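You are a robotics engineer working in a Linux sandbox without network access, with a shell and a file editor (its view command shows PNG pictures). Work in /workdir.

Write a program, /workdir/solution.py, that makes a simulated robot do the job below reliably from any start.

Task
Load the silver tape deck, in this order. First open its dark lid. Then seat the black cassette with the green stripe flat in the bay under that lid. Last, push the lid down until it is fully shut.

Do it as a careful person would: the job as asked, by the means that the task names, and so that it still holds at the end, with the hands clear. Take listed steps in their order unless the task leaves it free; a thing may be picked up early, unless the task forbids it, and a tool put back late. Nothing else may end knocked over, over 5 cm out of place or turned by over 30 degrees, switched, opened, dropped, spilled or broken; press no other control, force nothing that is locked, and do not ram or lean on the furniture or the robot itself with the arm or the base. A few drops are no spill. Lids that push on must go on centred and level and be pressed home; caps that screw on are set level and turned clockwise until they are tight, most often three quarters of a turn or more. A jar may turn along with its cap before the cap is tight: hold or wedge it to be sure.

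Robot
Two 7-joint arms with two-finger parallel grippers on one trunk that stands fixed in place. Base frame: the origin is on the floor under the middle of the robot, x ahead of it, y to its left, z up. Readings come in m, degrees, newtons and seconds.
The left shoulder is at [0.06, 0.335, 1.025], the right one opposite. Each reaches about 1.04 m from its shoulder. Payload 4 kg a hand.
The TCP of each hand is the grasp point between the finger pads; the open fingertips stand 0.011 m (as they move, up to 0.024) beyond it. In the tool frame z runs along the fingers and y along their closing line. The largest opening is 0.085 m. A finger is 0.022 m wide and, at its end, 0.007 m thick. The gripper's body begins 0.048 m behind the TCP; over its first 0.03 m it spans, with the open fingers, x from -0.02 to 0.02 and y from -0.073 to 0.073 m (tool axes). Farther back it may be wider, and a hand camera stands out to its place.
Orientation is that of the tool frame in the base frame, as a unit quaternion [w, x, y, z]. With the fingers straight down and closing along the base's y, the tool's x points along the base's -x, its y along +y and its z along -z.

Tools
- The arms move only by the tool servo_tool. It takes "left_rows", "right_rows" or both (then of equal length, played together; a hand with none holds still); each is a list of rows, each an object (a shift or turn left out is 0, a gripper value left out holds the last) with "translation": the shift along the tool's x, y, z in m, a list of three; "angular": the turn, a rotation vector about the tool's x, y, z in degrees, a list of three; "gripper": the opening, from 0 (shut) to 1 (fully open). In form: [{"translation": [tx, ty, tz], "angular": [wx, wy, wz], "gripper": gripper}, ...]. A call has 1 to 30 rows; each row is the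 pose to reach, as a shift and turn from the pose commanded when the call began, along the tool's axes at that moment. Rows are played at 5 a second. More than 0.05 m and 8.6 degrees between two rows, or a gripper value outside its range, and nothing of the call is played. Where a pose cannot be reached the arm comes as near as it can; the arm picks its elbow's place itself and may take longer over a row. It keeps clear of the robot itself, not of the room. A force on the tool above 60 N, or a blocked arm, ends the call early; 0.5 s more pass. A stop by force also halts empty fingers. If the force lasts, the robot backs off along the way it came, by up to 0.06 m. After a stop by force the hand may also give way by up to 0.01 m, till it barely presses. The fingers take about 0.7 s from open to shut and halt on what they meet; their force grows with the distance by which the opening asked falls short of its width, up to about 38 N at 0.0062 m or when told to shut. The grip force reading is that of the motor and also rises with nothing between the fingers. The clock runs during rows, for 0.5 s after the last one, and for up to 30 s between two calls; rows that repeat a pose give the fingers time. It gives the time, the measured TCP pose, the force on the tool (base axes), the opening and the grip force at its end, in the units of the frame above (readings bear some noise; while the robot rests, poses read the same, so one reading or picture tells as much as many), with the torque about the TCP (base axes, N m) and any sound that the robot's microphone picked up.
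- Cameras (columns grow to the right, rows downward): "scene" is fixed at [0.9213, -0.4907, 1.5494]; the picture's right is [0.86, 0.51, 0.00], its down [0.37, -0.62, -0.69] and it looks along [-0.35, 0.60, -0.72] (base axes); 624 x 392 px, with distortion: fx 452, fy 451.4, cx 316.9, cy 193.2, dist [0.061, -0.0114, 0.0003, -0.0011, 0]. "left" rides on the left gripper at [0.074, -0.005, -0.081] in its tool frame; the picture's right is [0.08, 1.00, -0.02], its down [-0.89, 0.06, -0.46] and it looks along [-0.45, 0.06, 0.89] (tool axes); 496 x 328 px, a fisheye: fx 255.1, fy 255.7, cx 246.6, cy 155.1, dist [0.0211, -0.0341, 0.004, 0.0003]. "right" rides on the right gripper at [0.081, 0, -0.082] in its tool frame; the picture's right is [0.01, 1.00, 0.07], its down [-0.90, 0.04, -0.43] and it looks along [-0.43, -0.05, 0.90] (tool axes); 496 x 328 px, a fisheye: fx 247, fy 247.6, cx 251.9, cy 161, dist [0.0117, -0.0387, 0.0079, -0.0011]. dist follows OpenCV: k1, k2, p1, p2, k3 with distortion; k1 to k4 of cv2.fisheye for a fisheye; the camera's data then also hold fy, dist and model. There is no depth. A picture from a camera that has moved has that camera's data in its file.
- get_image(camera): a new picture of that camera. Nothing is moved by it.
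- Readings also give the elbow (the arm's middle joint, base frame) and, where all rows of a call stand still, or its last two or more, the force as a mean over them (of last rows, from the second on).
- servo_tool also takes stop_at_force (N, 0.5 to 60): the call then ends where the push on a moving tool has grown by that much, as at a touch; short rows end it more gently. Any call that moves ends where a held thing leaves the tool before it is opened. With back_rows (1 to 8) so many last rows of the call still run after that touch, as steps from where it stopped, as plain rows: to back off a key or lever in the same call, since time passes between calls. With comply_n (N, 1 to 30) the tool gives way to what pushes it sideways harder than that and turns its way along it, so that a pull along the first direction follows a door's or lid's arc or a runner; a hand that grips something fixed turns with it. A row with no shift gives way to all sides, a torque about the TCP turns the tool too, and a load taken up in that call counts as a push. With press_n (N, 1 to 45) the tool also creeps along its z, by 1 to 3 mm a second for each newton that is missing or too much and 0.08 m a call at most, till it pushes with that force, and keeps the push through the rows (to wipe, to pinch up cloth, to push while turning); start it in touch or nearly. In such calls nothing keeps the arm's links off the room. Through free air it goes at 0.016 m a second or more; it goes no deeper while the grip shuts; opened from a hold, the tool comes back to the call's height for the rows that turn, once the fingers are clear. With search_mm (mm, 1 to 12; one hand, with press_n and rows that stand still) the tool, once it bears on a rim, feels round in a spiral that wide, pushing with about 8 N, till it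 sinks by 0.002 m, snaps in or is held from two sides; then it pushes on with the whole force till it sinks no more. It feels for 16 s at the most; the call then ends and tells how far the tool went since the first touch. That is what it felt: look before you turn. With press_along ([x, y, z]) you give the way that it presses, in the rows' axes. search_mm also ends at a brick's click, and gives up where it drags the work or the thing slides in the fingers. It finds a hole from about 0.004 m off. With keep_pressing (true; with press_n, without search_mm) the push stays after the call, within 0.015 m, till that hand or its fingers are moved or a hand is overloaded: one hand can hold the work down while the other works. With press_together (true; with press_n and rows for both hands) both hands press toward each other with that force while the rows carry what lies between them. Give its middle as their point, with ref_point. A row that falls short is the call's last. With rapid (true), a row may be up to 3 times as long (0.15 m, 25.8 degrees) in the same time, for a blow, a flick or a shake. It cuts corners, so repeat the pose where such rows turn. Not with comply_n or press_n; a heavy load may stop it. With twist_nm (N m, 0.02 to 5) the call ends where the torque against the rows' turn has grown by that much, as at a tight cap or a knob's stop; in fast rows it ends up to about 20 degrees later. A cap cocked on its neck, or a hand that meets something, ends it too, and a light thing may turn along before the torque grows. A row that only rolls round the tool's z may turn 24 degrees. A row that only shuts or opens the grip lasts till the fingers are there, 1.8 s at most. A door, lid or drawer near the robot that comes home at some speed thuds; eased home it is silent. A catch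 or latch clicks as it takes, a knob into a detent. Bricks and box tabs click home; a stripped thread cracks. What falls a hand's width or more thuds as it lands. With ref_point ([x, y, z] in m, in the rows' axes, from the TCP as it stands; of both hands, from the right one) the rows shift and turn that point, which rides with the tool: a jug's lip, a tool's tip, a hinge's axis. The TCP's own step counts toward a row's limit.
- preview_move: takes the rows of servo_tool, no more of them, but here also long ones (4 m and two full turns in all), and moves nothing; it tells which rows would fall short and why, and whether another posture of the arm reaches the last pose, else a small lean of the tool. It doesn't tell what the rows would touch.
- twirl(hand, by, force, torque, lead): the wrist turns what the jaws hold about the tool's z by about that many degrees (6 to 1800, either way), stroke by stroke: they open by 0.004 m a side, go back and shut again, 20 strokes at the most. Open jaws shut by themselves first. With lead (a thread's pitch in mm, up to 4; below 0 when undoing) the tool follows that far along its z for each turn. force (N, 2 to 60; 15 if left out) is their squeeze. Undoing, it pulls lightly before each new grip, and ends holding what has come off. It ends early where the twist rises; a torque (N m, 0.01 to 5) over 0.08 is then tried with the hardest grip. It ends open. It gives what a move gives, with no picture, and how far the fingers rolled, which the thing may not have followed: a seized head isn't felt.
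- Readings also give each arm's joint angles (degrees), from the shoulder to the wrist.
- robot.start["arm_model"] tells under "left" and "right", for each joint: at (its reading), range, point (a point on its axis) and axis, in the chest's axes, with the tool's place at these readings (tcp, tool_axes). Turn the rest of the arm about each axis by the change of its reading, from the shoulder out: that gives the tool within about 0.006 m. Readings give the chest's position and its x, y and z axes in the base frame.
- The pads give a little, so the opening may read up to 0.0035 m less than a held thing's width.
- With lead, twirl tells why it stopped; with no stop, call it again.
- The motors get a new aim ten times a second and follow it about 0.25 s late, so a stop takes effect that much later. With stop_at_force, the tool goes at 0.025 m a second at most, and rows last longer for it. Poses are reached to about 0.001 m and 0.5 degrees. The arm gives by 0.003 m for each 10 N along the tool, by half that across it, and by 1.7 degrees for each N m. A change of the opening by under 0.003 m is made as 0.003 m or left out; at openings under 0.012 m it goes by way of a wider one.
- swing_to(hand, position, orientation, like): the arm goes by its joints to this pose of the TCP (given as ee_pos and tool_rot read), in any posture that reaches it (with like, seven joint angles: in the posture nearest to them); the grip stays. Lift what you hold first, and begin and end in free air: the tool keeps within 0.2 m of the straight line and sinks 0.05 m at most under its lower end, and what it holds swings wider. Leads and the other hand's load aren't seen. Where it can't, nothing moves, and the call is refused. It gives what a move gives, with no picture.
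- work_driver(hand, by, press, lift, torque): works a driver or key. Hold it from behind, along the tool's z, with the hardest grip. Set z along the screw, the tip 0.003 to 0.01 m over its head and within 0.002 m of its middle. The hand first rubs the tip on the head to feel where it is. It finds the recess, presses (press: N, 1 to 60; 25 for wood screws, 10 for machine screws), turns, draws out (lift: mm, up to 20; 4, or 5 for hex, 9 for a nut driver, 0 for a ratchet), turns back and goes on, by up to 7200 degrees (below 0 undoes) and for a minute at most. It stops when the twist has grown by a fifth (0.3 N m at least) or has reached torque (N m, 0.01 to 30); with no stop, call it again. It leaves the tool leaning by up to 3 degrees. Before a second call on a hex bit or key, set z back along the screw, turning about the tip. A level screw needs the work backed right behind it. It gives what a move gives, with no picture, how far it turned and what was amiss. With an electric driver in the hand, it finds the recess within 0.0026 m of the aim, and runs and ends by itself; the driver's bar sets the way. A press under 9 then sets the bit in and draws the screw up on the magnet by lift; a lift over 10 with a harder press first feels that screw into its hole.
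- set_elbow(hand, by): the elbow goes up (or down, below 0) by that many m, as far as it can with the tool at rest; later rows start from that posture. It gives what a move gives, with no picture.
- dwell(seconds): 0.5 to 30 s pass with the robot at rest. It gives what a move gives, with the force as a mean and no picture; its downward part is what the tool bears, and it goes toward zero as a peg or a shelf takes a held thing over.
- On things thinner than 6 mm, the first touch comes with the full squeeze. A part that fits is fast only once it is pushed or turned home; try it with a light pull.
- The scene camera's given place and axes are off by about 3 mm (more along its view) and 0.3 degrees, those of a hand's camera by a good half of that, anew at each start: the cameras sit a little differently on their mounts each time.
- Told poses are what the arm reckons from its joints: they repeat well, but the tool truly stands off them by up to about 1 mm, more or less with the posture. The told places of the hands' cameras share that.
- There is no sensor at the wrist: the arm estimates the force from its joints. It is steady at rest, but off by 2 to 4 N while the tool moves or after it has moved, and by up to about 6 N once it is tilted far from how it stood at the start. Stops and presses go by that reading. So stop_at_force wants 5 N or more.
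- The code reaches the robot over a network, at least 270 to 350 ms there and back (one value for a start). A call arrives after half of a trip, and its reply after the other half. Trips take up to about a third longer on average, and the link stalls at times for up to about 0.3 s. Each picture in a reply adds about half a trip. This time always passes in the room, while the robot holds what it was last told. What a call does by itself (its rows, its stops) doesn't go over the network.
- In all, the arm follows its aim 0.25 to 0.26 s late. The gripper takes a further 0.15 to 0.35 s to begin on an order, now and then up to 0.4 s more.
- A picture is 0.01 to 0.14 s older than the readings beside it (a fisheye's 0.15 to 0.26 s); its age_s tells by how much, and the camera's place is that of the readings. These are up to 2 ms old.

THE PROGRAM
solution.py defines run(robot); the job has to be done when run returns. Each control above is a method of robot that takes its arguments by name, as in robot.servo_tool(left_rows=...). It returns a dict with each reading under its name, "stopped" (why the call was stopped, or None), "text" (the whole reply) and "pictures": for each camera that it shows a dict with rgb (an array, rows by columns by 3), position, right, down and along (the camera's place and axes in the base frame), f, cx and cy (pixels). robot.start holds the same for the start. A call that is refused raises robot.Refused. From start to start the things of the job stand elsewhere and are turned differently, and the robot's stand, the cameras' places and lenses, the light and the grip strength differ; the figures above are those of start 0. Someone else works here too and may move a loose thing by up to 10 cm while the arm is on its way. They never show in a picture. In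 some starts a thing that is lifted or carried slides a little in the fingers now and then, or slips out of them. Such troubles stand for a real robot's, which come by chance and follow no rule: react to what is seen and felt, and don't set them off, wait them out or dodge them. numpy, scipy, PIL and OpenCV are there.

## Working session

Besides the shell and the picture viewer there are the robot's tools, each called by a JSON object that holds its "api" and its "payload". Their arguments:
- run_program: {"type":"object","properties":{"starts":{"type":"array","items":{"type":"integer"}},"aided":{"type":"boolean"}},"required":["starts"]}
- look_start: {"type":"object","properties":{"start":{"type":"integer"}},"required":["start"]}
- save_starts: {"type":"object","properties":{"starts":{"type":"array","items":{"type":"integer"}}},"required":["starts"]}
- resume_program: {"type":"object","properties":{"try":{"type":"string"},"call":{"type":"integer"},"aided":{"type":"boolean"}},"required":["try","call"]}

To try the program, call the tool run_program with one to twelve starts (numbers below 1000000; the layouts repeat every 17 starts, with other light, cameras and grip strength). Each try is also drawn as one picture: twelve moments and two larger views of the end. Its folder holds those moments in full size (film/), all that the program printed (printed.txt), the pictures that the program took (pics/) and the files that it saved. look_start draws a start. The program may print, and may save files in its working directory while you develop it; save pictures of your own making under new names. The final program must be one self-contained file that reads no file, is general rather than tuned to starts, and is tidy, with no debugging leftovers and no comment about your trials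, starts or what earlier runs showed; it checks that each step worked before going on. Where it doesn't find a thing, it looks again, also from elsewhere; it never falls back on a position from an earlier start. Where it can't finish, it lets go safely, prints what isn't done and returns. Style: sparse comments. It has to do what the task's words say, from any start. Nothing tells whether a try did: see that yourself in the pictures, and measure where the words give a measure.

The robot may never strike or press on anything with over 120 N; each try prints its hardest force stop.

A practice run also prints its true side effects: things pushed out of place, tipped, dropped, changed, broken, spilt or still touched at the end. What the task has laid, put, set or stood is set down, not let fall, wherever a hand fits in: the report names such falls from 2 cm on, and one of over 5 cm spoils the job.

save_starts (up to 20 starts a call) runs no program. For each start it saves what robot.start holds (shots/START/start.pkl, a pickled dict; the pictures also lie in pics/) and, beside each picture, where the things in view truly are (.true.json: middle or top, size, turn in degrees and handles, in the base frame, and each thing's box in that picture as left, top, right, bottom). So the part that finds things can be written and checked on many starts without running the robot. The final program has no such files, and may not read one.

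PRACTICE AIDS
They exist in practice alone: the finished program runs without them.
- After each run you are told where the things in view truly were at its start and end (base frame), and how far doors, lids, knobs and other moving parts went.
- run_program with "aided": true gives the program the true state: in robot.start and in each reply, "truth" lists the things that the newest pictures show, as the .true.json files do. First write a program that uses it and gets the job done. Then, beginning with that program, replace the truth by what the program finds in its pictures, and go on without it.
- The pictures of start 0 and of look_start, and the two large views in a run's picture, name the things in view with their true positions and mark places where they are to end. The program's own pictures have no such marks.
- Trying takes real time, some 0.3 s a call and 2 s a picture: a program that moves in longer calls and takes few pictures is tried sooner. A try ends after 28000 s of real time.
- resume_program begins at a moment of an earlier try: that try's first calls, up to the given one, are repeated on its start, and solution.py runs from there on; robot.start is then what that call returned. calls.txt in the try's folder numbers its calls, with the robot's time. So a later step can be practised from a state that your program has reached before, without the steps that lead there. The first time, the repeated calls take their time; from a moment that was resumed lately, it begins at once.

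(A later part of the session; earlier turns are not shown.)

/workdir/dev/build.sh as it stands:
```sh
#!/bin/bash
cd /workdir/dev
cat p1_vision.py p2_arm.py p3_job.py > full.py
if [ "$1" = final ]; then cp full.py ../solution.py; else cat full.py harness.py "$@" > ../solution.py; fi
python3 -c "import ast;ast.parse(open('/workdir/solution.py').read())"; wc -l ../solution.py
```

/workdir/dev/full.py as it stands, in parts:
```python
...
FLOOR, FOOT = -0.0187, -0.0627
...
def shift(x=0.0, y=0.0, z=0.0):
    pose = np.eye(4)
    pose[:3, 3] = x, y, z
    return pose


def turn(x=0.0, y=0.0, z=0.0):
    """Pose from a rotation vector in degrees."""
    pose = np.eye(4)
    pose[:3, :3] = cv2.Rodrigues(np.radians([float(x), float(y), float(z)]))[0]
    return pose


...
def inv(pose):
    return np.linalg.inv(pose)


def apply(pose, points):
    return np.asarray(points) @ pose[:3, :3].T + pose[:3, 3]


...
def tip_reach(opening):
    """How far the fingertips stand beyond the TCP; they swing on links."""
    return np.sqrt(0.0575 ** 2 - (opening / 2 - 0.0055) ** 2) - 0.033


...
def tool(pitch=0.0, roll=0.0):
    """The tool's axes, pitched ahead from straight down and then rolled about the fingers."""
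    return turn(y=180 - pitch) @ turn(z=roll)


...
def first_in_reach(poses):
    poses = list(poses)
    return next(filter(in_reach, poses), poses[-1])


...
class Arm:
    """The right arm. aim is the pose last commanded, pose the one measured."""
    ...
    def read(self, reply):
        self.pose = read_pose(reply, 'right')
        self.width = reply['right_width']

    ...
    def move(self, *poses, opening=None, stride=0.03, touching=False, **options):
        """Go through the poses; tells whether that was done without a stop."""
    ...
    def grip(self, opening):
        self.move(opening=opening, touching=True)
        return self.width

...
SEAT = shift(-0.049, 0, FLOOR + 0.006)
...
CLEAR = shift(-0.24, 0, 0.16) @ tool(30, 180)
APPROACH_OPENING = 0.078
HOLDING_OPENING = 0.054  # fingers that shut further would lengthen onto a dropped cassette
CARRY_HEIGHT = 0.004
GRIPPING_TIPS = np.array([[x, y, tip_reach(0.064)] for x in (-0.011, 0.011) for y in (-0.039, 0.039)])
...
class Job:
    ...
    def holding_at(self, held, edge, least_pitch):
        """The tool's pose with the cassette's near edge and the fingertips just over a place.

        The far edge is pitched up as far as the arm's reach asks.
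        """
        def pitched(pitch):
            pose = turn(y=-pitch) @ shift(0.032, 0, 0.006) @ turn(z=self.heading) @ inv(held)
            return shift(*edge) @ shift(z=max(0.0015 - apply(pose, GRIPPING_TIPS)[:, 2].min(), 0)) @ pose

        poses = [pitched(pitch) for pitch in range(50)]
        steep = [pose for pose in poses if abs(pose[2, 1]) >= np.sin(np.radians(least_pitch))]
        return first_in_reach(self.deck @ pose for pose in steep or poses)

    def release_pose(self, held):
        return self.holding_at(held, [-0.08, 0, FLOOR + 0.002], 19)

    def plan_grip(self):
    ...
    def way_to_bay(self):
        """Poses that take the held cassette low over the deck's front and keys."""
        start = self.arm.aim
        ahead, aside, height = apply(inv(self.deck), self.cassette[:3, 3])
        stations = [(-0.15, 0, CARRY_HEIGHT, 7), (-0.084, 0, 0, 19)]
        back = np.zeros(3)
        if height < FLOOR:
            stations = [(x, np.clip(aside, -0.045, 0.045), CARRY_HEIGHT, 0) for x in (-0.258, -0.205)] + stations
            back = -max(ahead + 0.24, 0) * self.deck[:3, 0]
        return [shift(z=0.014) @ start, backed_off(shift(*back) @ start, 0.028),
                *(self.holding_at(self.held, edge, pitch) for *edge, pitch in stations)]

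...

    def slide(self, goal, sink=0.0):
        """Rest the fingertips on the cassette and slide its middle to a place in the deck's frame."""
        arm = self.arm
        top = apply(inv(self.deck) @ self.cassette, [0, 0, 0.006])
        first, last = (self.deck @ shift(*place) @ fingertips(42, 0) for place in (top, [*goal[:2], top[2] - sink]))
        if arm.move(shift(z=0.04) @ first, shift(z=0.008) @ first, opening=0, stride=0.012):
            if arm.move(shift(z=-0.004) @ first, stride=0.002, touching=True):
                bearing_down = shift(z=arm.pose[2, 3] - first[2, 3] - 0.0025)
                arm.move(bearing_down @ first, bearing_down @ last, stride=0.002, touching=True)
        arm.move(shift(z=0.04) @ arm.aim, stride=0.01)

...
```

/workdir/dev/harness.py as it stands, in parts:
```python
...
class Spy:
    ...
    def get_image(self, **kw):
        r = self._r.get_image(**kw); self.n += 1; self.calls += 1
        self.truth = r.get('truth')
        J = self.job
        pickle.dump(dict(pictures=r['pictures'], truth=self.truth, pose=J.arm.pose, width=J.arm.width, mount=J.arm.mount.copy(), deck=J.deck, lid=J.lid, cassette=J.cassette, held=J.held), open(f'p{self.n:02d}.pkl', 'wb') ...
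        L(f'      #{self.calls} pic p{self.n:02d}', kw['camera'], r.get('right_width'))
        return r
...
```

{"api": "run_program", "payload": {"starts": [102,103,104,105,106,107,108,109,110]}}

```text
start 102: the program ran to its end; ended at 126 s after 61 calls; force stops 0; side effects: none; picture: runs/025_start102/film.png
truly, at the start (base frame, m): tape deck lid middle [0.893, -0.084, 0.863], turned to -0.0 degrees (shut 0.0, open 100.0); cassette tape middle [0.664, 0.018, 0.807], turned 171.0 degrees; tape deck bay top [0.897, -0.083, 0.845], turned -87.0 degrees; yellow label record middle [0.653, 0.194, 0.802], turned 0.0 degrees; record player start key middle [0.786, 0.211, 0.867], slid to -0.0 (shut 0.0, open 0.002); record player stop key middle [0.788, 0.161, 0.867], slid to -0.0 (shut 0.0, open 0.002); red label record middle [0.642, 0.403, 0.802], turned 32.0 degrees
truly, at the end (base frame, m): tape deck lid middle [0.893, -0.084, 0.863], turned to -0.0 degrees (shut 0.0, open 100.0); cassette tape middle [0.895, -0.084, 0.851], turned -87.0 degrees; tape deck bay top [0.896, -0.084, 0.845], turned -87.0 degrees; tape deck fast forward key middle [0.806, -0.106, 0.848], slid to -0.0 (shut 0.0, open 0.003); tape deck play key middle [0.805, -0.071, 0.848], slid to -0.0 (shut 0.0, open 0.003); tape deck stop key middle [0.808, -0.142, 0.848], slid to -0.0 (shut 0.0, open 0.003); tape deck rewind key middle [0.803, -0.035, 0.848], slid to -0.0 (shut 0.0, open 0.003); cassette tape middle [0.678, -0.166, 0.807], turned -95.0 degrees; lid middle [0.773, -0.332, 0.891], turned 92.0 degrees; tape deck middle [0.913, -0.083, 0.831], turned -87.0 degrees; pill bottle middle [0.773, -0.332, 0.849], turned 92.0 degrees; record player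 stop key middle [0.788, 0.161, 0.867], slid to -0.0 (shut 0.0, open 0.002); record player start key middle [0.786, 0.211, 0.867], slid to -0.0 (shut 0.0, open 0.002); archive bench slide top drawer middle [0.781, -0.11, 0.674], slid to 0.0 (shut 0.0, open 0.368); slide scanner power switch middle [0.894, -0.354, 0.861], slid to 0.0 (shut 0.0, open 0.014); yellow label record middle [0.653, 0.194, 0.802], turned 0.0 degrees
truly, parts that move: tape deck lid turns from 0 (shut) to 100 (open) degrees: -0 at the start, -0 to 97.3 on the way, -0 at the end; record player start key slides from 0 (shut) to 2 (open) mm: -0 at the start, -0 to -0 on the way, -0 at the end; record player stop key slides from 0 (shut) to 2 (open) mm: -0 at the start, -0 to -0 on the way, -0 at the end; tape deck fast forward key slides from 0 (shut) to 3 (open) mm: -0 at the start, -0 to -0 on the way, -0 at the end; tape deck play key slides from 0 (shut) to 3 (open) mm: -0 at the start, -0 to -0 on the way, -0 at the end; tape deck stop key slides from 0 (shut) to 3 (open) mm: -0 at the start, -0 to -0 on the way, -0 at the end; tape deck rewind key slides from 0 (shut) to 3 (open) mm: -0 at the start, -0 to -0 on the way, -0 at the end; archive bench slide top drawer slides from 0 (shut) to 368 (open) mm: 0 at the start, 0 to 0 on the way, 0 at the end
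Done: the cassette is seated and the lid is shut.

start 103: the program ran to its end; ended at 149 s after 70 calls; force stops 0; side effects: none; picture: runs/025_start103/film.png
truly, at the start (base frame, m): tape deck lid middle [0.812, 0.031, 0.869], turned to -0.0 degrees (shut 0.0, open 100.0); cassette tape middle [0.578, 0.111, 0.812], turned -51.0 degrees; tape deck bay top [0.816, 0.031, 0.85], turned -83.0 degrees; yellow label record middle [0.555, 0.292, 0.807], turned 4.0 degrees; record player stop key middle [0.692, 0.268, 0.872], slid to -0.0 (shut 0.0, open 0.002); record player start key middle [0.686, 0.318, 0.872], slid to -0.0 (shut 0.0, open 0.002); cassette tape middle [0.603, -0.065, 0.812], turned -91.0 degrees
truly, at the end (base frame, m): tape deck lid middle [0.812, 0.031, 0.869], turned to -0.0 degrees (shut 0.0, open 100.0); cassette tape middle [0.813, 0.032, 0.856], turned -83.0 degrees; tape deck bay top [0.816, 0.031, 0.85], turned -83.0 degrees; tape deck fast forward key middle [0.727, 0.003, 0.853], slid to -0.0 (shut 0.0, open 0.003); tape deck play key middle [0.723, 0.039, 0.853], slid to -0.0 (shut 0.0, open 0.003); tape deck stop key middle [0.732, -0.033, 0.853], slid to -0.0 (shut 0.0, open 0.003); tape deck rewind key middle [0.719, 0.074, 0.853], slid to -0.0 (shut 0.0, open 0.003); cassette tape middle [0.603, -0.065, 0.812], turned -91.0 degrees; tape deck middle [0.832, 0.033, 0.836], turned -83.0 degrees; lid middle [0.727, -0.261, 0.914], turned -106.0 degrees; record player stop key middle [0.692, 0.268, 0.872], slid to -0.0 (shut 0.0, open 0.002); tea tin middle [0.727, -0.261, 0.863], turned -106.0 degrees; record player start key middle [0.686, 0.318, 0.872], slid to -0.0 (shut 0.0, open 0.002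); archive bench slide top drawer middle [0.701, -0.002, 0.68], slid to 0.0 (shut 0.0, open 0.368); slide scanner power switch middle [0.83, -0.239, 0.866], slid to 0.0 (shut 0.0, open 0.014); yellow label record middle [0.555, 0.292, 0.807], turned 4.0 degrees
truly, parts that move: tape deck lid turns from 0 (shut) to 100 (open) degrees: -0 at the start, -0 to 96.9 on the way, -0 at the end; record player stop key slides from 0 (shut) to 2 (open) mm: -0 at the start, -0 to -0 on the way, -0 at the end; record player start key slides from 0 (shut) to 2 (open) mm: -0 at the start, -0 to -0 on the way, -0 at the end; record player speed switch slides from 0 (shut) to 14 (open) mm: 0 at the start, 0 to 0 on the way, 0 at the end; tape deck fast forward key slides from 0 (shut) to 3 (open) mm: -0 at the start, -0 to -0 on the way, -0 at the end; tape deck play key slides from 0 (shut) to 3 (open) mm: -0 at the start, -0 to -0 on the way, -0 at the end; tape deck stop key slides from 0 (shut) to 3 (open) mm: -0 at the start, -0 to -0 on the way, -0 at the end; tape deck rewind key slides from 0 (shut) to 3 (open) mm: -0 at the start, -0 to -0 on the way, -0 at the end
Done: the cassette is seated and the lid is shut.

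start 104: the program ran to its end; ended at 147 s after 65 calls; force stops 0; side effects: none; picture: runs/025_start104/film.png
truly, at the start (base frame, m): tape deck lid middle [0.856, -0.029, 0.868], turned to -0.0 degrees (shut 0.0, open 100.0); cassette tape middle [0.605, 0.074, 0.811], turned -21.0 degrees; tape deck bay top [0.859, -0.029, 0.849], turned -85.0 degrees; yellow label record middle [0.607, 0.24, 0.806], turned 2.0 degrees; tumbler middle [0.613, -0.287, 0.851], turned -59.0 degrees; record player stop key middle [0.743, 0.212, 0.872], slid to -0.0 (shut 0.0, open 0.002); record player start key middle [0.739, 0.262, 0.872], slid to -0.0 (shut 0.0, open 0.002); cassette tape middle [0.643, -0.118, 0.811], turned -93.0 degrees; tape deck rewind key middle [0.764, 0.017, 0.853], slid to -0.0 (shut 0.0, open 0.003)
truly, at the end (base frame, m): tape deck lid middle [0.855, -0.03, 0.868], turned to -0.0 degrees (shut 0.0, open 100.0); cassette tape middle [0.858, -0.029, 0.855], turned -85.0 degrees; tape deck bay top [0.858, -0.029, 0.849], turned -85.0 degrees; tape deck play key middle [0.766, -0.019, 0.853], slid to -0.0 (shut 0.0, open 0.003); tape deck fast forward key middle [0.769, -0.055, 0.853], slid to -0.0 (shut 0.0, open 0.003); tape deck rewind key middle [0.763, 0.016, 0.853], slid to -0.0 (shut 0.0, open 0.003); tape deck stop key middle [0.773, -0.091, 0.853], slid to -0.0 (shut 0.0, open 0.003); cassette tape middle [0.643, -0.118, 0.811], turned -93.0 degrees; tape deck middle [0.875, -0.028, 0.835], turned -85.0 degrees; record player stop key middle [0.743, 0.212, 0.872], slid to -0.0 (shut 0.0, open 0.002); tumbler middle [0.613, -0.287, 0.851], turned -59.0 degrees; tumbler middle [0.751, -0.323, 0.851], turned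 31.0 degrees; record player start key middle [0.739, 0.262, 0.872], slid to -0.0 (shut 0.0, open 0.002); archive bench slide top drawer middle [0.743, -0.059, 0.679], slid to 0.0 (shut 0.0, open 0.368); slide scanner power switch middle [0.865, -0.3, 0.865], slid to 0.0 (shut 0.0, open 0.014); yellow label record middle [0.607, 0.24, 0.806], turned 2.0 degrees
truly, parts that move: tape deck lid turns from 0 (shut) to 100 (open) degrees: -0 at the start, -0 to 97.4 on the way, -0 at the end; record player stop key slides from 0 (shut) to 2 (open) mm: -0 at the start, -0 to -0 on the way, -0 at the end; record player start key slides from 0 (shut) to 2 (open) mm: -0 at the start, -0 to -0 on the way, -0 at the end; tape deck rewind key slides from 0 (shut) to 3 (open) mm: -0 at the start, -0 to -0 on the way, -0 at the end; tape deck stop key slides from 0 (shut) to 3 (open) mm: -0 at the start, -0 to -0 on the way, -0 at the end; tape deck fast forward key slides from 0 (shut) to 3 (open) mm: -0 at the start, -0 to -0 on the way, -0 at the end; tape deck play key slides from 0 (shut) to 3 (open) mm: -0 at the start, -0 to -0 on the way, -0 at the end; archive bench slide top drawer slides from 0 (shut) to 368 (open) mm: 0 at the start, 0 to 0 on the way, 0 at the end
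Done: the cassette is seated and the lid is shut.

start 105: the program ran to its end; ended at 137 s after 62 calls; force stops 0; side effects: none; picture: runs/025_start105/film.png
truly, at the start (base frame, m): tape deck lid middle [0.849, -0.118, 0.863], turned to -0.0 degrees (shut 0.0, open 100.0); cassette tape middle [0.621, -0.041, 0.806], turned 33.0 degrees; tape deck bay top [0.852, -0.119, 0.844], turned -95.0 degrees; cassette tape middle [0.624, -0.169, 0.806], turned -103.0 degrees; box of gauze pads middle [0.685, -0.327, 0.853], turned -138.0 degrees
truly, at the end (base frame, m): tape deck lid middle [0.849, -0.118, 0.863], turned to -0.0 degrees (shut 0.0, open 100.0); cassette tape middle [0.85, -0.118, 0.85], turned -95.0 degrees; tape deck bay top [0.852, -0.119, 0.844], turned -95.0 degrees; tape deck play key middle [0.763, -0.093, 0.847], slid to -0.0 (shut 0.0, open 0.003); tape deck fast forward key middle [0.76, -0.129, 0.847], slid to -0.0 (shut 0.0, open 0.003); tape deck rewind key middle [0.766, -0.057, 0.847], slid to -0.0 (shut 0.0, open 0.003); tape deck stop key middle [0.757, -0.164, 0.847], slid to -0.0 (shut 0.0, open 0.003); cassette tape middle [0.624, -0.169, 0.806], turned -103.0 degrees; box of gauze pads middle [0.685, -0.327, 0.853], turned -138.0 degrees; tape deck middle [0.869, -0.12, 0.83], turned -95.0 degrees; record player stop key middle [0.779, 0.139, 0.866], slid to -0.0 (shut 0.0, open 0.002); record player start key middle [0.784, 0.189, 0.866], slid to -0.0 (shut 0.0, open 0.002); archive bench slide top drawer middle [0.733, -0.128, 0.674], slid to 0.0 (shut 0.0, open 0.368); slide scanner power switch middle [0.811, -0.386, 0.86], slid to 0.0 (shut 0.0, open 0.014); yellow label record middle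 [0.65, 0.19, 0.801], turned -8.0 degrees; record player tone arm middle [0.941, 0.15, 0.904], turned to -0.0 degrees (shut 0.0, open 4.0)
truly, parts that move: tape deck lid turns from 0 (shut) to 100 (open) degrees: -0 at the start, -0 to 97.1 on the way, -0 at the end; tape deck fast forward key slides from 0 (shut) to 3 (open) mm: -0 at the start, -0 to -0 on the way, -0 at the end; tape deck play key slides from 0 (shut) to 3 (open) mm: -0 at the start, -0 to -0 on the way, -0 at the end; tape deck stop key slides from 0 (shut) to 3 (open) mm: -0 at the start, -0 to -0 on the way, -0 at the end; tape deck rewind key slides from 0 (shut) to 3 (open) mm: -0 at the start, -0 to -0 on the way, -0 at the end; record player stop key slides from 0 (shut) to 2 (open) mm: -0 at the start, -0 to -0 on the way, -0 at the end; archive bench slide top drawer slides from 0 (shut) to 368 (open) mm: 0 at the start, 0 to 0 on the way, 0 at the end; slide scanner power switch slides from 0 (shut) to 14 (open) mm: 0 at the start, 0 to 0 on the way, 0 at the end
Done: the cassette is seated and the lid is shut.

start 106: the program ran to its end; ended at 138 s after 62 calls; force stops 0; side effects: none; picture: runs/025_start106/film.png
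truly, at the start (base frame, m): tape deck lid middle [0.87, -0.148, 0.858], turned to -0.0 degrees (shut 0.0, open 100.0); cassette tape middle [0.61, 0.017, 0.802], turned 21.0 degrees; tape deck bay top [0.873, -0.148, 0.84], turned -94.0 degrees; straw goat middle [0.67, -0.393, 0.862], turned -40.0 degrees; cassette tape middle [0.646, -0.204, 0.802], turned -102.0 degrees
truly, at the end (base frame, m): tape deck lid middle [0.869, -0.148, 0.858], turned to -0.0 degrees (shut 0.0, open 100.0); cassette tape middle [0.871, -0.148, 0.846], turned -93.0 degrees; tape deck bay top [0.873, -0.148, 0.84], turned -94.0 degrees; tape deck play key middle [0.783, -0.125, 0.843], slid to -0.0 (shut 0.0, open 0.003); tape deck fast forward key middle [0.781, -0.161, 0.843], slid to -0.0 (shut 0.0, open 0.003); tape deck rewind key middle [0.785, -0.089, 0.843], slid to -0.0 (shut 0.0, open 0.003); tape deck stop key middle [0.779, -0.197, 0.843], slid to -0.0 (shut 0.0, open 0.003); cassette tape middle [0.646, -0.204, 0.802], turned -102.0 degrees; tape deck middle [0.89, -0.149, 0.826], turned -94.0 degrees; straw goat middle [0.67, -0.393, 0.862], turned -40.0 degrees; record player stop key middle [0.794, 0.107, 0.862], slid to -0.0 (shut 0.0, open 0.002); record player start key middle [0.797, 0.157, 0.862], slid to -0.0 (shut 0.0, open 0.002); archive bench slide top drawer middle [0.754, -0.161, 0.669], slid to 0.0 (shut 0.0, open 0.368); slide scanner power switch middle [0.839, -0.417, 0.856], slid to 0.0 (shut 0.0, open 0.014); yellow label record middle [0.663, 0.155, 0.797], turned -6.0 degrees; record player tone arm middle [0.955, 0.122, 0.899], turned to -0.0 degrees (shut 0.0, open 4.0)
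truly, parts that move: tape deck lid turns from 0 (shut) to 100 (open) degrees: -0 at the start, -0 to 97.2 on the way, -0 at the end; tape deck play key slides from 0 (shut) to 3 (open) mm: -0 at the start, -0 to -0 on the way, -0 at the end; tape deck fast forward key slides from 0 (shut) to 3 (open) mm: -0 at the start, -0 to -0 on the way, -0 at the end; tape deck rewind key slides from 0 (shut) to 3 (open) mm: -0 at the start, -0 to -0 on the way, -0 at the end; tape deck stop key slides from 0 (shut) to 3 (open) mm: -0 at the start, -0 to -0 on the way, -0 at the end; record player stop key slides from 0 (shut) to 2 (open) mm: -0 at the start, -0 to -0 on the way, -0 at the end; archive bench slide top drawer slides from 0 (shut) to 368 (open) mm: 0 at the start, 0 to 0 on the way, 0 at the end; record player start key slides from 0 (shut) to 2 (open) mm: -0 at the start, -0 to -0 on the way, -0 at the end
Done: the cassette is seated and the lid is shut.

start 107: the program ran to its end; ended at 147 s after 70 calls; force stops 0; side effects: none; picture: runs/025_start107/film.png
truly, at the start (base frame, m): tape deck lid middle [0.836, -0.063, 0.872], turned to -0.0 degrees (shut 0.0, open 100.0); cassette tape middle [0.565, 0.021, 0.815], turned -123.0 degrees; tape deck bay top [0.839, -0.063, 0.853], turned -87.0 degrees; yellow label record middle [0.595, 0.214, 0.81], turned 0.0 degrees; cassette tape middle [0.62, -0.145, 0.815], turned -95.0 degrees; cactus middle [0.664, -0.286, 0.89], turned 26.0 degrees; record player start key middle [0.728, 0.232, 0.875], slid to -0.0 (shut 0.0, open 0.002); record player stop key middle [0.73, 0.182, 0.875], slid to -0.0 (shut 0.0, open 0.002); red label record middle [0.584, 0.424, 0.81], turned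 32.0 degrees; tape deck stop key middle [0.751, -0.122, 0.856], slid to -0.0 (shut 0.0, open 0.003); tape deck fast forward key middle [0.749, -0.086, 0.856], slid to -0.0 (shut 0.0, open 0.003); tape deck play key middle [0.747, -0.05, 0.856], slid to -0.0 (shut 0.0, open 0.003)
truly, at the end (base frame, m): tape deck lid middle [0.836, -0.063, 0.872], turned to -0.0 degrees (shut 0.0, open 100.0); cassette tape middle [0.837, -0.063, 0.859], turned -87.0 degrees; tape deck bay top [0.839, -0.063, 0.853], turned -87.0 degrees; tape deck play key middle [0.747, -0.05, 0.856], slid to -0.0 (shut 0.0, open 0.003); tape deck fast forward key middle [0.749, -0.086, 0.856], slid to -0.0 (shut 0.0, open 0.003); tape deck rewind key middle [0.745, -0.014, 0.856], slid to -0.0 (shut 0.0, open 0.003); tape deck stop key middle [0.751, -0.122, 0.856], slid to -0.0 (shut 0.0, open 0.003); cassette tape middle [0.62, -0.145, 0.815], turned -95.0 degrees; cactus middle [0.664, -0.286, 0.89], turned 26.0 degrees; tape deck middle [0.856, -0.062, 0.839], turned -87.0 degrees; record player stop key middle [0.73, 0.182, 0.875], slid to -0.0 (shut 0.0, open 0.002); record player start key middle [0.728, 0.232, 0.875], slid to -0.0 (shut 0.0, open 0.002); archive bench slide top drawer middle [0.723, -0.089, 0.683], slid to 0.0 (shut 0.0, open 0.368); slide scanner power switch middle [0.837, -0.333, 0.869], slid to 0.0 (shut 0.0, open 0.014); yellow label record middle [0.595, 0.214, 0.81], turned 0.0 degrees; record player tone arm middle [0.889, 0.216, 0.913], turned to -0.0 degrees (shut 0.0, open 4.0)
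truly, parts that move: tape deck lid turns from 0 (shut) to 100 (open) degrees: -0 at the start, -0 to 96.7 on the way, -0 at the end; record player start key slides from 0 (shut) to 2 (open) mm: -0 at the start, -0 to -0 on the way, -0 at the end; record player stop key slides from 0 (shut) to 2 (open) mm: -0 at the start, -0 to -0 on the way, -0 at the end; tape deck stop key slides from 0 (shut) to 3 (open) mm: -0 at the start, -0 to -0 on the way, -0 at the end; tape deck fast forward key slides from 0 (shut) to 3 (open) mm: -0 at the start, -0 to -0 on the way, -0 at the end; tape deck play key slides from 0 (shut) to 3 (open) mm: -0 at the start, -0 to -0 on the way, -0 at the end; tape deck rewind key slides from 0 (shut) to 3 (open) mm: -0 at the start, -0 to -0 on the way, -0 at the end; archive bench slide top drawer slides from 0 (shut) to 368 (open) mm: 0 at the start, 0 to 0 on the way, 0 at the end
Done: the cassette is seated and the lid is shut.

start 108: the program ran to its end; ended at 153 s after 77 calls; force stops 0; side effects: none; picture: runs/025_start108/film.png
truly, at the start (base frame, m): tape deck lid middle [0.857, 0.02, 0.856], turned to -0.0 degrees (shut 0.0, open 100.0); cassette tape middle [0.63, 0.089, 0.799], turned -174.0 degrees; tape deck bay top [0.861, 0.02, 0.837], turned -84.0 degrees; yellow label record middle [0.602, 0.283, 0.794], turned 4.0 degrees; record player stop key middle [0.739, 0.258, 0.859], slid to -0.0 (shut 0.0, open 0.002); record player start key middle [0.733, 0.308, 0.859], slid to -0.0 (shut 0.0, open 0.002); tape deck rewind key middle [0.764, 0.064, 0.84], slid to -0.0 (shut 0.0, open 0.003)
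truly, at the end (base frame, m): tape deck lid middle [0.857, 0.019, 0.856], turned to -0.0 degrees (shut 0.0, open 100.0); cassette tape middle [0.86, 0.019, 0.843], turned -84.0 degrees; tape deck bay top [0.86, 0.02, 0.837], turned -84.0 degrees; tape deck play key middle [0.768, 0.027, 0.84], slid to -0.0 (shut 0.0, open 0.003); tape deck fast forward key middle [0.772, -0.008, 0.84], slid to -0.0 (shut 0.0, open 0.003); tape deck rewind key middle [0.764, 0.063, 0.84], slid to -0.0 (shut 0.0, open 0.003); tape deck stop key middle [0.776, -0.044, 0.84], slid to -0.0 (shut 0.0, open 0.003); cassette tape middle [0.647, -0.074, 0.799], turned -92.0 degrees; lid middle [0.87, -0.165, 0.884], turned -25.0 degrees; cactus middle [0.698, -0.228, 0.874], turned 163.0 degrees; tape deck middle [0.877, 0.022, 0.823], turned -84.0 degrees; record player stop key middle [0.739, 0.258, 0.859], slid to -0.0 (shut 0.0, open 0.002); pill bottle middle [0.87, -0.165, 0.841], turned -25.0 degrees; record player start key middle [0.733, 0.308, 0.859], slid to -0.0 (shut 0.0, open 0.002); archive bench slide top drawer middle [0.746, -0.013, 0.667], slid to 0.0 (shut 0.0, open 0.368); slide scanner power switch middle [0.873, -0.25, 0.853], slid to 0.0 (shut 0.0, open 0.014)
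truly, parts that move: tape deck lid turns from 0 (shut) to 100 (open) degrees: -0 at the start, -0 to 96.8 on the way, -0 at the end; record player stop key slides from 0 (shut) to 2 (open) mm: -0 at the start, -0 to -0 on the way, -0 at the end; record player start key slides from 0 (shut) to 2 (open) mm: -0 at the start, -0 to -0 on the way, -0 at the end; tape deck rewind key slides from 0 (shut) to 3 (open) mm: -0 at the start, -0 to -0 on the way, -0 at the end; tape deck fast forward key slides from 0 (shut) to 3 (open) mm: -0 at the start, -0 to -0 on the way, -0 at the end; tape deck play key slides from 0 (shut) to 3 (open) mm: -0 at the start, -0 to -0 on the way, -0 at the end; tape deck stop key slides from 0 (shut) to 3 (open) mm: -0 at the start, -0 to -0 on the way, -0 at the end; archive bench slide top drawer slides from 0 (shut) to 368 (open) mm: 0 at the start, 0 to 0 on the way, 0 at the end
Done: the cassette is seated and the lid is shut.

start 109: the program ran to its end; ended at 128 s after 60 calls; force stops 0; side effects: none; picture: runs/025_start109/film.png
truly, at the start (base frame, m): tape deck lid middle [0.879, -0.186, 0.865], turned to -0.0 degrees (shut 0.0, open 100.0); cassette tape middle [0.698, -0.092, 0.808], turned -149.0 degrees; tape deck bay top [0.883, -0.186, 0.846], turned -93.0 degrees; yellow label record middle [0.671, 0.116, 0.803], turned -6.0 degrees; record player stop key middle [0.801, 0.069, 0.868], slid to -0.0 (shut 0.0, open 0.002); record player start key middle [0.804, 0.119, 0.868], slid to -0.0 (shut 0.0, open 0.002); red label record middle [0.682, 0.325, 0.803], turned 25.0 degrees; cassette tape middle [0.656, -0.244, 0.808], turned -101.0 degrees
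truly, at the end (base frame, m): tape deck lid middle [0.879, -0.186, 0.865], turned to -0.0 degrees (shut 0.0, open 100.0); cassette tape middle [0.881, -0.186, 0.852], turned -93.0 degrees; tape deck bay top [0.882, -0.186, 0.846], turned -93.0 degrees; tape deck fast forward key middle [0.791, -0.199, 0.849], slid to -0.0 (shut 0.0, open 0.003); tape deck play key middle [0.793, -0.163, 0.849], slid to -0.0 (shut 0.0, open 0.003); tape deck stop key middle [0.789, -0.235, 0.849], slid to -0.0 (shut 0.0, open 0.003); tape deck rewind key middle [0.795, -0.127, 0.849], slid to -0.0 (shut 0.0, open 0.003); cassette tape middle [0.656, -0.244, 0.808], turned -101.0 degrees; tape deck middle [0.899, -0.187, 0.832], turned -93.0 degrees; tall speaker middle [0.747, -0.45, 0.897], turned -115.0 degrees; record player stop key middle [0.801, 0.069, 0.868], slid to -0.0 (shut 0.0, open 0.002); record player start key middle [0.804, 0.119, 0.868], slid to -0.0 (shut 0.0, open 0.002); archive bench slide top drawer middle [0.764, -0.2, 0.676], slid to 0.0 (shut 0.0, open 0.368); slide scanner power switch middle [0.851, -0.455, 0.862], slid to 0.0 (shut 0.0, open 0.014); yellow label record middle [0.671, 0.116, 0.803], turned -6.0 degrees; record player tone arm middle [0.962, 0.085, 0.905], turned to -0.0 degrees (shut 0.0, open 4.0)
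truly, parts that move: tape deck lid turns from 0 (shut) to 100 (open) degrees: -0 at the start, -0 to 97.1 on the way, -0 at the end; record player stop key slides from 0 (shut) to 2 (open) mm: -0 at the start, -0 to -0 on the way, -0 at the end; record player start key slides from 0 (shut) to 2 (open) mm: -0 at the start, -0 to -0 on the way, -0 at the end; tape deck fast forward key slides from 0 (shut) to 3 (open) mm: -0 at the start, -0 to -0 on the way, -0 at the end; tape deck play key slides from 0 (shut) to 3 (open) mm: -0 at the start, -0 to -0 on the way, -0 at the end; tape deck stop key slides from 0 (shut) to 3 (open) mm: -0 at the start, -0 to -0 on the way, -0 at the end; tape deck rewind key slides from 0 (shut) to 3 (open) mm: -0 at the start, -0 to -0 on the way, -0 at the end; archive bench slide top drawer slides from 0 (shut) to 368 (open) mm: 0 at the start, 0 to 0 on the way, 0 at the end
Done: the cassette is seated and the lid is shut.

start 110: the program ran to its end; ended at 130 s after 60 calls; force stops 0; side effects: cassette tape was let fall 2 cm into its place; picture: runs/025_start110/film.png
truly, at the start (base frame, m): tape deck lid middle [0.866, -0.051, 0.872], turned to -0.0 degrees (shut 0.0, open 100.0); cassette tape middle [0.612, 0.032, 0.815], turned -121.0 degrees; tape deck bay top [0.869, -0.051, 0.853], turned -85.0 degrees; yellow label record middle [0.617, 0.219, 0.81], turned 2.0 degrees; record player stop key middle [0.753, 0.19, 0.875], slid to -0.0 (shut 0.0, open 0.002); record player start key middle [0.749, 0.24, 0.875], slid to -0.0 (shut 0.0, open 0.002); tape deck rewind key middle [0.774, -0.005, 0.856], slid to -0.0 (shut 0.0, open 0.003); cassette tape middle [0.653, -0.139, 0.815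], turned -93.0 degrees; tape deck play key middle [0.777, -0.04, 0.856], slid to -0.0 (shut 0.0, open 0.003)
truly, at the end (base frame, m): tape deck lid middle [0.866, -0.051, 0.872], turned to -0.0 degrees (shut 0.0, open 100.0); cassette tape middle [0.868, -0.051, 0.859], turned -86.0 degrees; tape deck bay top [0.869, -0.051, 0.853], turned -85.0 degrees; tape deck play key middle [0.777, -0.041, 0.856], slid to -0.0 (shut 0.0, open 0.003); tape deck fast forward key middle [0.78, -0.076, 0.856], slid to -0.0 (shut 0.0, open 0.003); tape deck rewind key middle [0.774, -0.005, 0.856], slid to -0.0 (shut 0.0, open 0.003); tape deck stop key middle [0.783, -0.112, 0.856], slid to -0.0 (shut 0.0, open 0.003); cassette tape middle [0.653, -0.139, 0.815], turned -93.0 degrees; tape deck middle [0.886, -0.049, 0.839], turned -85.0 degrees; record player stop key middle [0.753, 0.19, 0.875], slid to -0.0 (shut 0.0, open 0.002); record player start key middle [0.749, 0.24, 0.875], slid to -0.0 (shut 0.0, open 0.002); archive bench slide top drawer middle [0.754, -0.081, 0.683], slid to 0.0 (shut 0.0, open 0.368); slide scanner power switch middle [0.875, -0.321, 0.869], slid to 0.0 (shut 0.0, open 0.014); yellow label record middle [0.617, 0.219, 0.81], turned 2.0 degrees; record player tone arm middle [0.911, 0.229, 0.913], turned to -0.0 degrees (shut 0.0, open 4.0); slide scanner scan key middle [0.884, -0.393, 0.869], slid to -0.0 (shut 0.0, open 0.002)
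truly, parts that move: tape deck lid turns from 0 (shut) to 100 (open) degrees: -0 at the start, -0 to 96.6 on the way, -0 at the end; record player stop key slides from 0 (shut) to 2 (open) mm: -0 at the start, -0 to -0 on the way, -0 at the end; record player start key slides from 0 (shut) to 2 (open) mm: -0 at the start, -0 to -0 on the way, -0 at the end; tape deck rewind key slides from 0 (shut) to 3 (open) mm: -0 at the start, -0 to -0 on the way, -0 at the end; tape deck play key slides from 0 (shut) to 3 (open) mm: -0 at the start, -0 to -0 on the way, -0 at the end; tape deck fast forward key slides from 0 (shut) to 3 (open) mm: -0 at the start, -0 to -0 on the way, -0 at the end; tape deck stop key slides from 0 (shut) to 3 (open) mm: -0 at the start, -0 to -0 on the way, -0 at the end; archive bench slide top drawer slides from 0 (shut) to 368 (open) mm: 0 at the start, 0 to 0 on the way, 0 at the end
Done: the cassette is seated and the lid is shut.
```

```bash
cd /workdir; sed -n 36,45p runs/025_start110/calls.txt | tr '\n' ';'; cd dev; cat > x2.py <<'E'

def experiment(robot):
    arm = Job(robot).arm
    print(arm.width, robot.start['right_force'], robot.start['right_finger_force'])
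    print(arm.grip(0.0655), robot.last['right_force']); print(arm.grip(0.072), robot.last['right_force'])
    arm.move(arm.aim @ shift(z=-0.05), stride=0.012)
E
./build.sh x2.py
```

```text
36 78.5 s servo_tool;37 82.6 s servo_tool;38 83.0 s get_image;39 85.1 s servo_tool;40 85.5 s get_image;41 87.7 s servo_tool;42 89.2 s servo_tool;43 91.2 s servo_tool;44 92.7 s servo_tool;45 93.0 s get_image;1102 ../solution.py
```

{"api": "resume_program", "payload": {"try": "025_start110", "call": 41}}

```text
start 110: the program ran to its end; ended at 93 s after 3 calls; force stops 0; side effects: cassette tape was let fall 2 cm into its place; picture: runs/026_start110/film.png
truly, at the start (base frame, m): tape deck lid middle [0.866, -0.051, 0.872], turned to -0.0 degrees (shut 0.0, open 100.0); cassette tape middle [0.612, 0.032, 0.815], turned -121.0 degrees; tape deck bay top [0.869, -0.051, 0.853], turned -85.0 degrees; yellow label record middle [0.617, 0.219, 0.81], turned 2.0 degrees; record player stop key middle [0.753, 0.19, 0.875], slid to -0.0 (shut 0.0, open 0.002); record player start key middle [0.749, 0.24, 0.875], slid to -0.0 (shut 0.0, open 0.002); tape deck rewind key middle [0.774, -0.005, 0.856], slid to -0.0 (shut 0.0, open 0.003); cassette tape middle [0.653, -0.139, 0.815], turned -93.0 degrees; tape deck play key middle [0.777, -0.04, 0.856], slid to -0.0 (shut 0.0, open 0.003)
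truly, at the end (base frame, m): tape deck lid middle [0.924, -0.046, 0.924], turned to 96.6 degrees (shut 0.0, open 100.0); cassette tape middle [0.868, -0.051, 0.859], turned -86.0 degrees; tape deck bay top [0.869, -0.051, 0.853], turned -85.0 degrees; tape deck play key middle [0.777, -0.041, 0.856], slid to -0.0 (shut 0.0, open 0.003); tape deck fast forward key middle [0.78, -0.076, 0.856], slid to -0.0 (shut 0.0, open 0.003); tape deck rewind key middle [0.774, -0.005, 0.856], slid to -0.0 (shut 0.0, open 0.003); tape deck stop key middle [0.783, -0.112, 0.856], slid to -0.0 (shut 0.0, open 0.003); tape deck middle [0.886, -0.049, 0.839], turned -85.0 degrees; cassette tape middle [0.653, -0.139, 0.815], turned -93.0 degrees; record player stop key middle [0.753, 0.19, 0.875], slid to -0.0 (shut 0.0, open 0.002); archive bench slide top drawer middle [0.754, -0.081, 0.683], slid to 0.0 (shut 0.0, open 0.368); record player tone arm middle [0.911, 0.229, 0.913], turned to -0.0 degrees (shut 0.0, open 4.0); tape deck cord middle [1.11, -0.078, 0.839]; record player start key middle [0.749, 0.24, 0.875], slid to -0.0 (shut 0.0, open 0.002); record player arm pivot middle [0.962, 0.234, 0.903], turned to 0.0 degrees (shut 0.0, open 50.0); tape deck plug middle [1.158, -0.086, 0.949], turned -85.0 degrees
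truly, parts that move: tape deck lid turns from 0 (shut) to 100 (open) degrees: -0 at the start, -0 to 96.6 on the way, 96.6 at the end; record player stop key slides from 0 (shut) to 2 (open) mm: -0 at the start, -0 to -0 on the way, -0 at the end; record player start key slides from 0 (shut) to 2 (open) mm: -0 at the start, -0 to -0 on the way, -0 at the end; tape deck rewind key slides from 0 (shut) to 3 (open) mm: -0 at the start, -0 to -0 on the way, -0 at the end; tape deck play key slides from 0 (shut) to 3 (open) mm: -0 at the start, -0 to -0 on the way, -0 at the end; tape deck fast forward key slides from 0 (shut) to 3 (open) mm: -0 at the start, -0 to -0 on the way, -0 at the end; tape deck stop key slides from 0 (shut) to 3 (open) mm: -0 at the start, -0 to -0 on the way, -0 at the end; archive bench slide top drawer slides from 0 (shut) to 368 (open) mm: 0 at the start, 0 to 0 on the way, 0 at the end
0.0641 [-0.8, 2.1, 2.8] 24.2
0.0664 [-2.5, 0.8, 3.1]
0.0725 [-0.6, 1.5, 0.5]
 t 92.8 pics 0
```

```bash
cd /workdir/dev; cp full.py v1_final.py; python3 - <<'E'
s=open('p3_job.py').read()
s=s.replace("CARRY_HEIGHT = 0.004","CARRY_HEIGHT = 0.006")
s=s.replace("APPROACH_OPENING = 0.078\n","APPROACH_OPENING, RELEASE_OPENING = 0.078, 0.071\n")
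s=s.replace('''        """The tool's pose with the cassette's near edge and the fingertips just over a place.
''','''        """The tool's pose with the cassette's near edge at a place, or higher if the fingertips stand out below.
''')
s=s.replace("max(0.0015 - apply(pose, GRIPPING_TIPS)","max(-0.002 - apply(pose, GRIPPING_TIPS)")
s=s.replace("""        return self.holding_at(held, [-0.08, 0, FLOOR + 0.002], 19)
""",'''        """The cassette rests on the bay's front bar here: a finger doesn't fit in behind that."""
        return self.holding_at(held, [-0.091, 0, FLOOR + 0.0025], 18)
''')
s=s.replace("(-0.084, 0, 0, 19)]","(-0.092, 0, 0.002, 18)]")
old=s[s.index("            arm.grip(0.072)\n"):s.index("    def slide(")]
new='''            arm.grip(RELEASE_OPENING)
            self.held, self.cassette = None, self.deck @ SEAT
            self.push_home()

    def push_home(self):
        """Push the cassette off the front bar with the finger that has just let go of its near side."""
        arm = self.arm
        roll = 0 if arm.aim[:3, 0] @ self.deck[:3, 1] > 0 else 180
        finger = shift(0, RELEASE_OPENING / 2, -tip_reach(RELEASE_OPENING)) @ turn(z=roll)
        edge = self.deck @ SEAT @ shift(-0.032, 0, 0.003)
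        home = first_in_reach(edge @ tool(pitch, 90) @ finger for pitch in range(22, 45))
        arm.move(shift(z=0.005) @ arm.aim, home, stride=0.0025, touching=True)
        arm.move(arm.aim @ shift(z=-0.05), stride=0.012)

'''
s=s.replace(old,new)
open('p3_job.py','w').write(s)
E
cat > x4.py <<'E'

def _truth(job):
    th = job.robot._r.get_image(camera='right')['truth']
    t = min([t for t in th if t['name'] == 'cassette tape'], key=lambda t: np.linalg.norm(job.cassette[:3, 3] - t['centre']))
    return np.round(apply(inv(job.deck), t['centre']) * 1000).astype(int), t['tilt']
_grip = Arm.grip
def _g(self, opening):
    if opening == RELEASE_OPENING: print('before', *_truth(self.robot.job), self.robot.last['right_force'])
    r = _grip(self, opening)
    if opening == RELEASE_OPENING: print('after', *_truth(self.robot.job), self.robot.last['right_force'])
    return r
Arm.grip = _g
E
./build.sh x4.py
```

```text
1119 ../solution.py
```

{"api": "run_program", "payload": {"starts": [110,32,27], "aided": true}}

```text
start 110: the program ran to its end; ended at 134 s after 63 calls; force stops 0; side effects: none; picture: runs/027_start110/film.png
truly, at the start (base frame, m): tape deck lid middle [0.866, -0.051, 0.872], turned to -0.0 degrees (shut 0.0, open 100.0); cassette tape middle [0.612, 0.032, 0.815], turned -121.0 degrees; tape deck bay top [0.869, -0.051, 0.853], turned -85.0 degrees; yellow label record middle [0.617, 0.219, 0.81], turned 2.0 degrees; record player stop key middle [0.753, 0.19, 0.875], slid to -0.0 (shut 0.0, open 0.002); record player start key middle [0.749, 0.24, 0.875], slid to -0.0 (shut 0.0, open 0.002); tape deck rewind key middle [0.774, -0.005, 0.856], slid to -0.0 (shut 0.0, open 0.003); cassette tape middle [0.653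, -0.139, 0.815], turned -93.0 degrees; tape deck play key middle [0.777, -0.04, 0.856], slid to -0.0 (shut 0.0, open 0.003)
truly, at the end (base frame, m): tape deck lid middle [0.866, -0.051, 0.872], turned to -0.0 degrees (shut 0.0, open 100.0); cassette tape middle [0.868, -0.051, 0.859], turned -85.0 degrees; tape deck bay top [0.869, -0.051, 0.853], turned -85.0 degrees; tape deck play key middle [0.777, -0.04, 0.856], slid to -0.0 (shut 0.0, open 0.003); tape deck fast forward key middle [0.78, -0.076, 0.856], slid to -0.0 (shut 0.0, open 0.003); tape deck rewind key middle [0.774, -0.005, 0.856], slid to -0.0 (shut 0.0, open 0.003); tape deck stop key middle [0.783, -0.112, 0.856], slid to -0.0 (shut 0.0, open 0.003); cassette tape middle [0.653, -0.139, 0.815], turned -93.0 degrees; tape deck middle [0.886, -0.049, 0.839], turned -85.0 degrees; record player stop key middle [0.753, 0.19, 0.875], slid to -0.0 (shut 0.0, open 0.002); record player start key middle [0.749, 0.24, 0.875], slid to -0.0 (shut 0.0, open 0.002); archive bench slide top drawer middle [0.754, -0.081, 0.683], slid to 0.0 (shut 0.0, open 0.368); slide scanner power switch middle [0.875, -0.321, 0.869], slid to 0.0 (shut 0.0, open 0.014); yellow label record middle [0.617, 0.219, 0.81], turned 2.0 degrees; record player tone arm middle [0.911, 0.229, 0.913], turned to -0.0 degrees (shut 0.0, open 4.0); slide scanner scan key middle [0.884, -0.393, 0.869], slid to -0.0 (shut 0.0, open 0.002)
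truly, parts that move: tape deck lid turns from 0 (shut) to 100 (open) degrees: -0 at the start, -0 to 97.9 on the way, -0 at the end; record player stop key slides from 0 (shut) to 2 (open) mm: -0 at the start, -0 to -0 on the way, -0 at the end; record player start key slides from 0 (shut) to 2 (open) mm: -0 at the start, -0 to -0 on the way, -0 at the end; tape deck rewind key slides from 0 (shut) to 3 (open) mm: -0 at the start, -0 to -0 on the way, -0 at the end; tape deck play key slides from 0 (shut) to 3 (open) mm: -0 at the start, -0 to -0 on the way, -0 at the end; tape deck fast forward key slides from 0 (shut) to 3 (open) mm: -0 at the start, -0 to -0 on the way, -0 at the end; tape deck stop key slides from 0 (shut) to 3 (open) mm: -0 at the start, -0 to -0 on the way, -0 at the end; archive bench slide top drawer slides from 0 (shut) to 368 (open) mm: 0 at the start, 0 to 0 on the way, 0 at the end
before [-66   0   6] 27 [-0.5, 2.1, 1.5]
after [-65  -1  -8] 6 [-0.3, 2.3, 1.6]
Done: the cassette is seated and the lid is shut.
lift_tab push_lid_ pick+ insert is_seated+ shut_lid t 134.3 pics 17

start 32: the program ran to its end; ended at 130 s after 63 calls; force stops 0; side effects: none; picture: runs/027_start32/film.png
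truly, at the start (base frame, m): tape deck lid middle [0.856, 0.022, 0.865], turned to -0.0 degrees (shut 0.0, open 100.0); cassette tape middle [0.622, 0.105, 0.808], turned -146.0 degrees; tape deck bay top [0.859, 0.022, 0.846], turned -86.0 degrees; cassette tape middle [0.642, -0.064, 0.808], turned -94.0 degrees; tape deck stop key middle [0.773, -0.039, 0.849], slid to -0.0 (shut 0.0, open 0.003); tape deck fast forward key middle [0.77, -0.003, 0.849], slid to -0.0 (shut 0.0, open 0.003); tape deck play key middle [0.767, 0.033, 0.849], slid to -0.0 (shut 0.0, open 0.003)
truly, at the end (base frame, m): tape deck lid middle [0.856, 0.022, 0.865], turned to -0.0 degrees (shut 0.0, open 100.0); cassette tape middle [0.858, 0.022, 0.852], turned -86.0 degrees; tape deck bay top [0.859, 0.022, 0.846], turned -86.0 degrees; tape deck fast forward key middle [0.77, -0.003, 0.849], slid to -0.0 (shut 0.0, open 0.003); tape deck play key middle [0.767, 0.033, 0.849], slid to -0.0 (shut 0.0, open 0.003); tape deck stop key middle [0.772, -0.038, 0.849], slid to -0.0 (shut 0.0, open 0.003); tape deck rewind key middle [0.765, 0.069, 0.849], slid to -0.0 (shut 0.0, open 0.003); cassette tape middle [0.642, -0.064, 0.808], turned -94.0 degrees; tape deck middle [0.876, 0.023, 0.832], turned -86.0 degrees; record player stop key middle [0.746, 0.264, 0.868], slid to -0.0 (shut 0.0, open 0.002); record player start key middle [0.743, 0.314, 0.868], slid to -0.0 (shut 0.0, open 0.002); archive bench slide top drawer middle [0.744, -0.007, 0.676], slid to 0.0 (shut 0.0, open 0.368); slide scanner power switch middle [0.862, -0.249, 0.862], slid to 0.0 (shut 0.0, open 0.014); yellow label record middle [0.611, 0.295, 0.803], turned 1.0 degrees; record player tone arm middle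 [0.904, 0.301, 0.906], turned to -0.0 degrees (shut 0.0, open 4.0); slide scanner scan key middle [0.869, -0.32, 0.862], slid to -0.0 (shut 0.0, open 0.002)
truly, parts that move: tape deck lid turns from 0 (shut) to 100 (open) degrees: -0 at the start, -0 to 97.6 on the way, -0 at the end; tape deck stop key slides from 0 (shut) to 3 (open) mm: -0 at the start, -0 to -0 on the way, -0 at the end; tape deck fast forward key slides from 0 (shut) to 3 (open) mm: -0 at the start, -0 to -0 on the way, -0 at the end; tape deck play key slides from 0 (shut) to 3 (open) mm: -0 at the start, -0 to -0 on the way, -0 at the end; tape deck rewind key slides from 0 (shut) to 3 (open) mm: -0 at the start, -0 to -0 on the way, -0 at the end; record player stop key slides from 0 (shut) to 2 (open) mm: -0 at the start, -0 to -0 on the way, -0 at the end; archive bench slide top drawer slides from 0 (shut) to 368 (open) mm: 0 at the start, 0 to 0 on the way, 0 at the end; slide scanner power switch slides from 0 (shut) to 14 (open) mm: 0 at the start, 0 to 0 on the way, 0 at the end
before [-67   1   7] 29 [-0.6, 2.6, 2.4]
after [-66   1  -8] 6 [-0.6, 1.7, 1.7]
Done: the cassette is seated and the lid is shut.
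lift_tab push_lid_ pick+ insert is_seated+ shut_lid t 130.1 pics 17

start 27: the program ran to its end; ended at 166 s after 75 calls; force stops 0; side effects: none; picture: runs/027_start27/film.png
truly, at the start (base frame, m): tape deck lid middle [0.841, -0.149, 0.862], turned to -0.0 degrees (shut 0.0, open 100.0); cassette tape middle [0.586, -0.023, 0.805], turned 68.0 degrees; tape deck bay top [0.844, -0.149, 0.843], turned -91.0 degrees; yellow label record middle [0.623, 0.146, 0.8], turned -4.0 degrees; record player stop key middle [0.755, 0.103, 0.865], slid to -0.0 (shut 0.0, open 0.002); cassette tape middle [0.62, -0.214, 0.805], turned -99.0 degrees; record player start key middle [0.756, 0.153, 0.865], slid to -0.0 (shut 0.0, open 0.002); mug middle [0.655, -0.377, 0.847], turned 107.0 degrees; tape deck rewind key middle [0.755, -0.093, 0.846], slid to -0.0 (shut 0.0, open 0.003); tape deck play key middle [0.754, -0.129, 0.846], slid to -0.0 (shut 0.0, open 0.003)
truly, at the end (base frame, m): tape deck lid middle [0.841, -0.149, 0.862], turned to -0.0 degrees (shut 0.0, open 100.0); cassette tape middle [0.843, -0.149, 0.849], turned -91.0 degrees; tape deck bay top [0.844, -0.149, 0.843], turned -91.0 degrees; tape deck fast forward key middle [0.753, -0.165, 0.846], slid to -0.0 (shut 0.0, open 0.003); tape deck play key middle [0.754, -0.129, 0.846], slid to -0.0 (shut 0.0, open 0.003); tape deck stop key middle [0.752, -0.201, 0.846], slid to -0.0 (shut 0.0, open 0.003); tape deck rewind key middle [0.755, -0.093, 0.846], slid to -0.0 (shut 0.0, open 0.003); cassette tape middle [0.62, -0.214, 0.805], turned -99.0 degrees; tape deck middle [0.861, -0.15, 0.829], turned -91.0 degrees; mug middle [0.655, -0.377, 0.847], turned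 107.0 degrees; lid middle [0.854, -0.343, 0.89], turned -58.0 degrees; record player stop key middle [0.755, 0.103, 0.865], slid to -0.0 (shut 0.0, open 0.002); pill bottle middle [0.854, -0.343, 0.847], turned -58.0 degrees; record player start key middle [0.756, 0.153, 0.865], slid to -0.0 (shut 0.0, open 0.002); archive bench slide top drawer middle [0.726, -0.167, 0.673], slid to 0.0 (shut 0.0, open 0.368); slide scanner power switch middle [0.821, -0.419, 0.859], slid to 0.0 (shut 0.0, open 0.014)
truly, parts that move: tape deck lid turns from 0 (shut) to 100 (open) degrees: -0 at the start, -0 to 97.3 on the way, -0 at the end; record player stop key slides from 0 (shut) to 2 (open) mm: -0 at the start, -0 to -0 on the way, -0 at the end; record player start key slides from 0 (shut) to 2 (open) mm: -0 at the start, -0 to -0 on the way, -0 at the end; tape deck rewind key slides from 0 (shut) to 3 (open) mm: -0 at the start, -0 to -0 on the way, -0 at the end; tape deck play key slides from 0 (shut) to 3 (open) mm: -0 at the start, -0 to -0 on the way, -0 at the end; tape deck fast forward key slides from 0 (shut) to 3 (open) mm: -0 at the start, -0 to -0 on the way, -0 at the end; tape deck stop key slides from 0 (shut) to 3 (open) mm: -0 at the start, -0 to -0 on the way, -0 at the end; archive bench slide top drawer slides from 0 (shut) to 368 (open) mm: 0 at the start, 0 to 0 on the way, 0 at the end
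before [-63   0   2] 18 [-0.4, 0.1, 1.9]
after [-64   0  -9] 6 [-0.5, -0.3, 0.3]
Done: the cassette is seated and the lid is shut.
lift_tab push_lid_ pick- pick+ insert is_seated+ shut_lid t 166.1 pics 21
```

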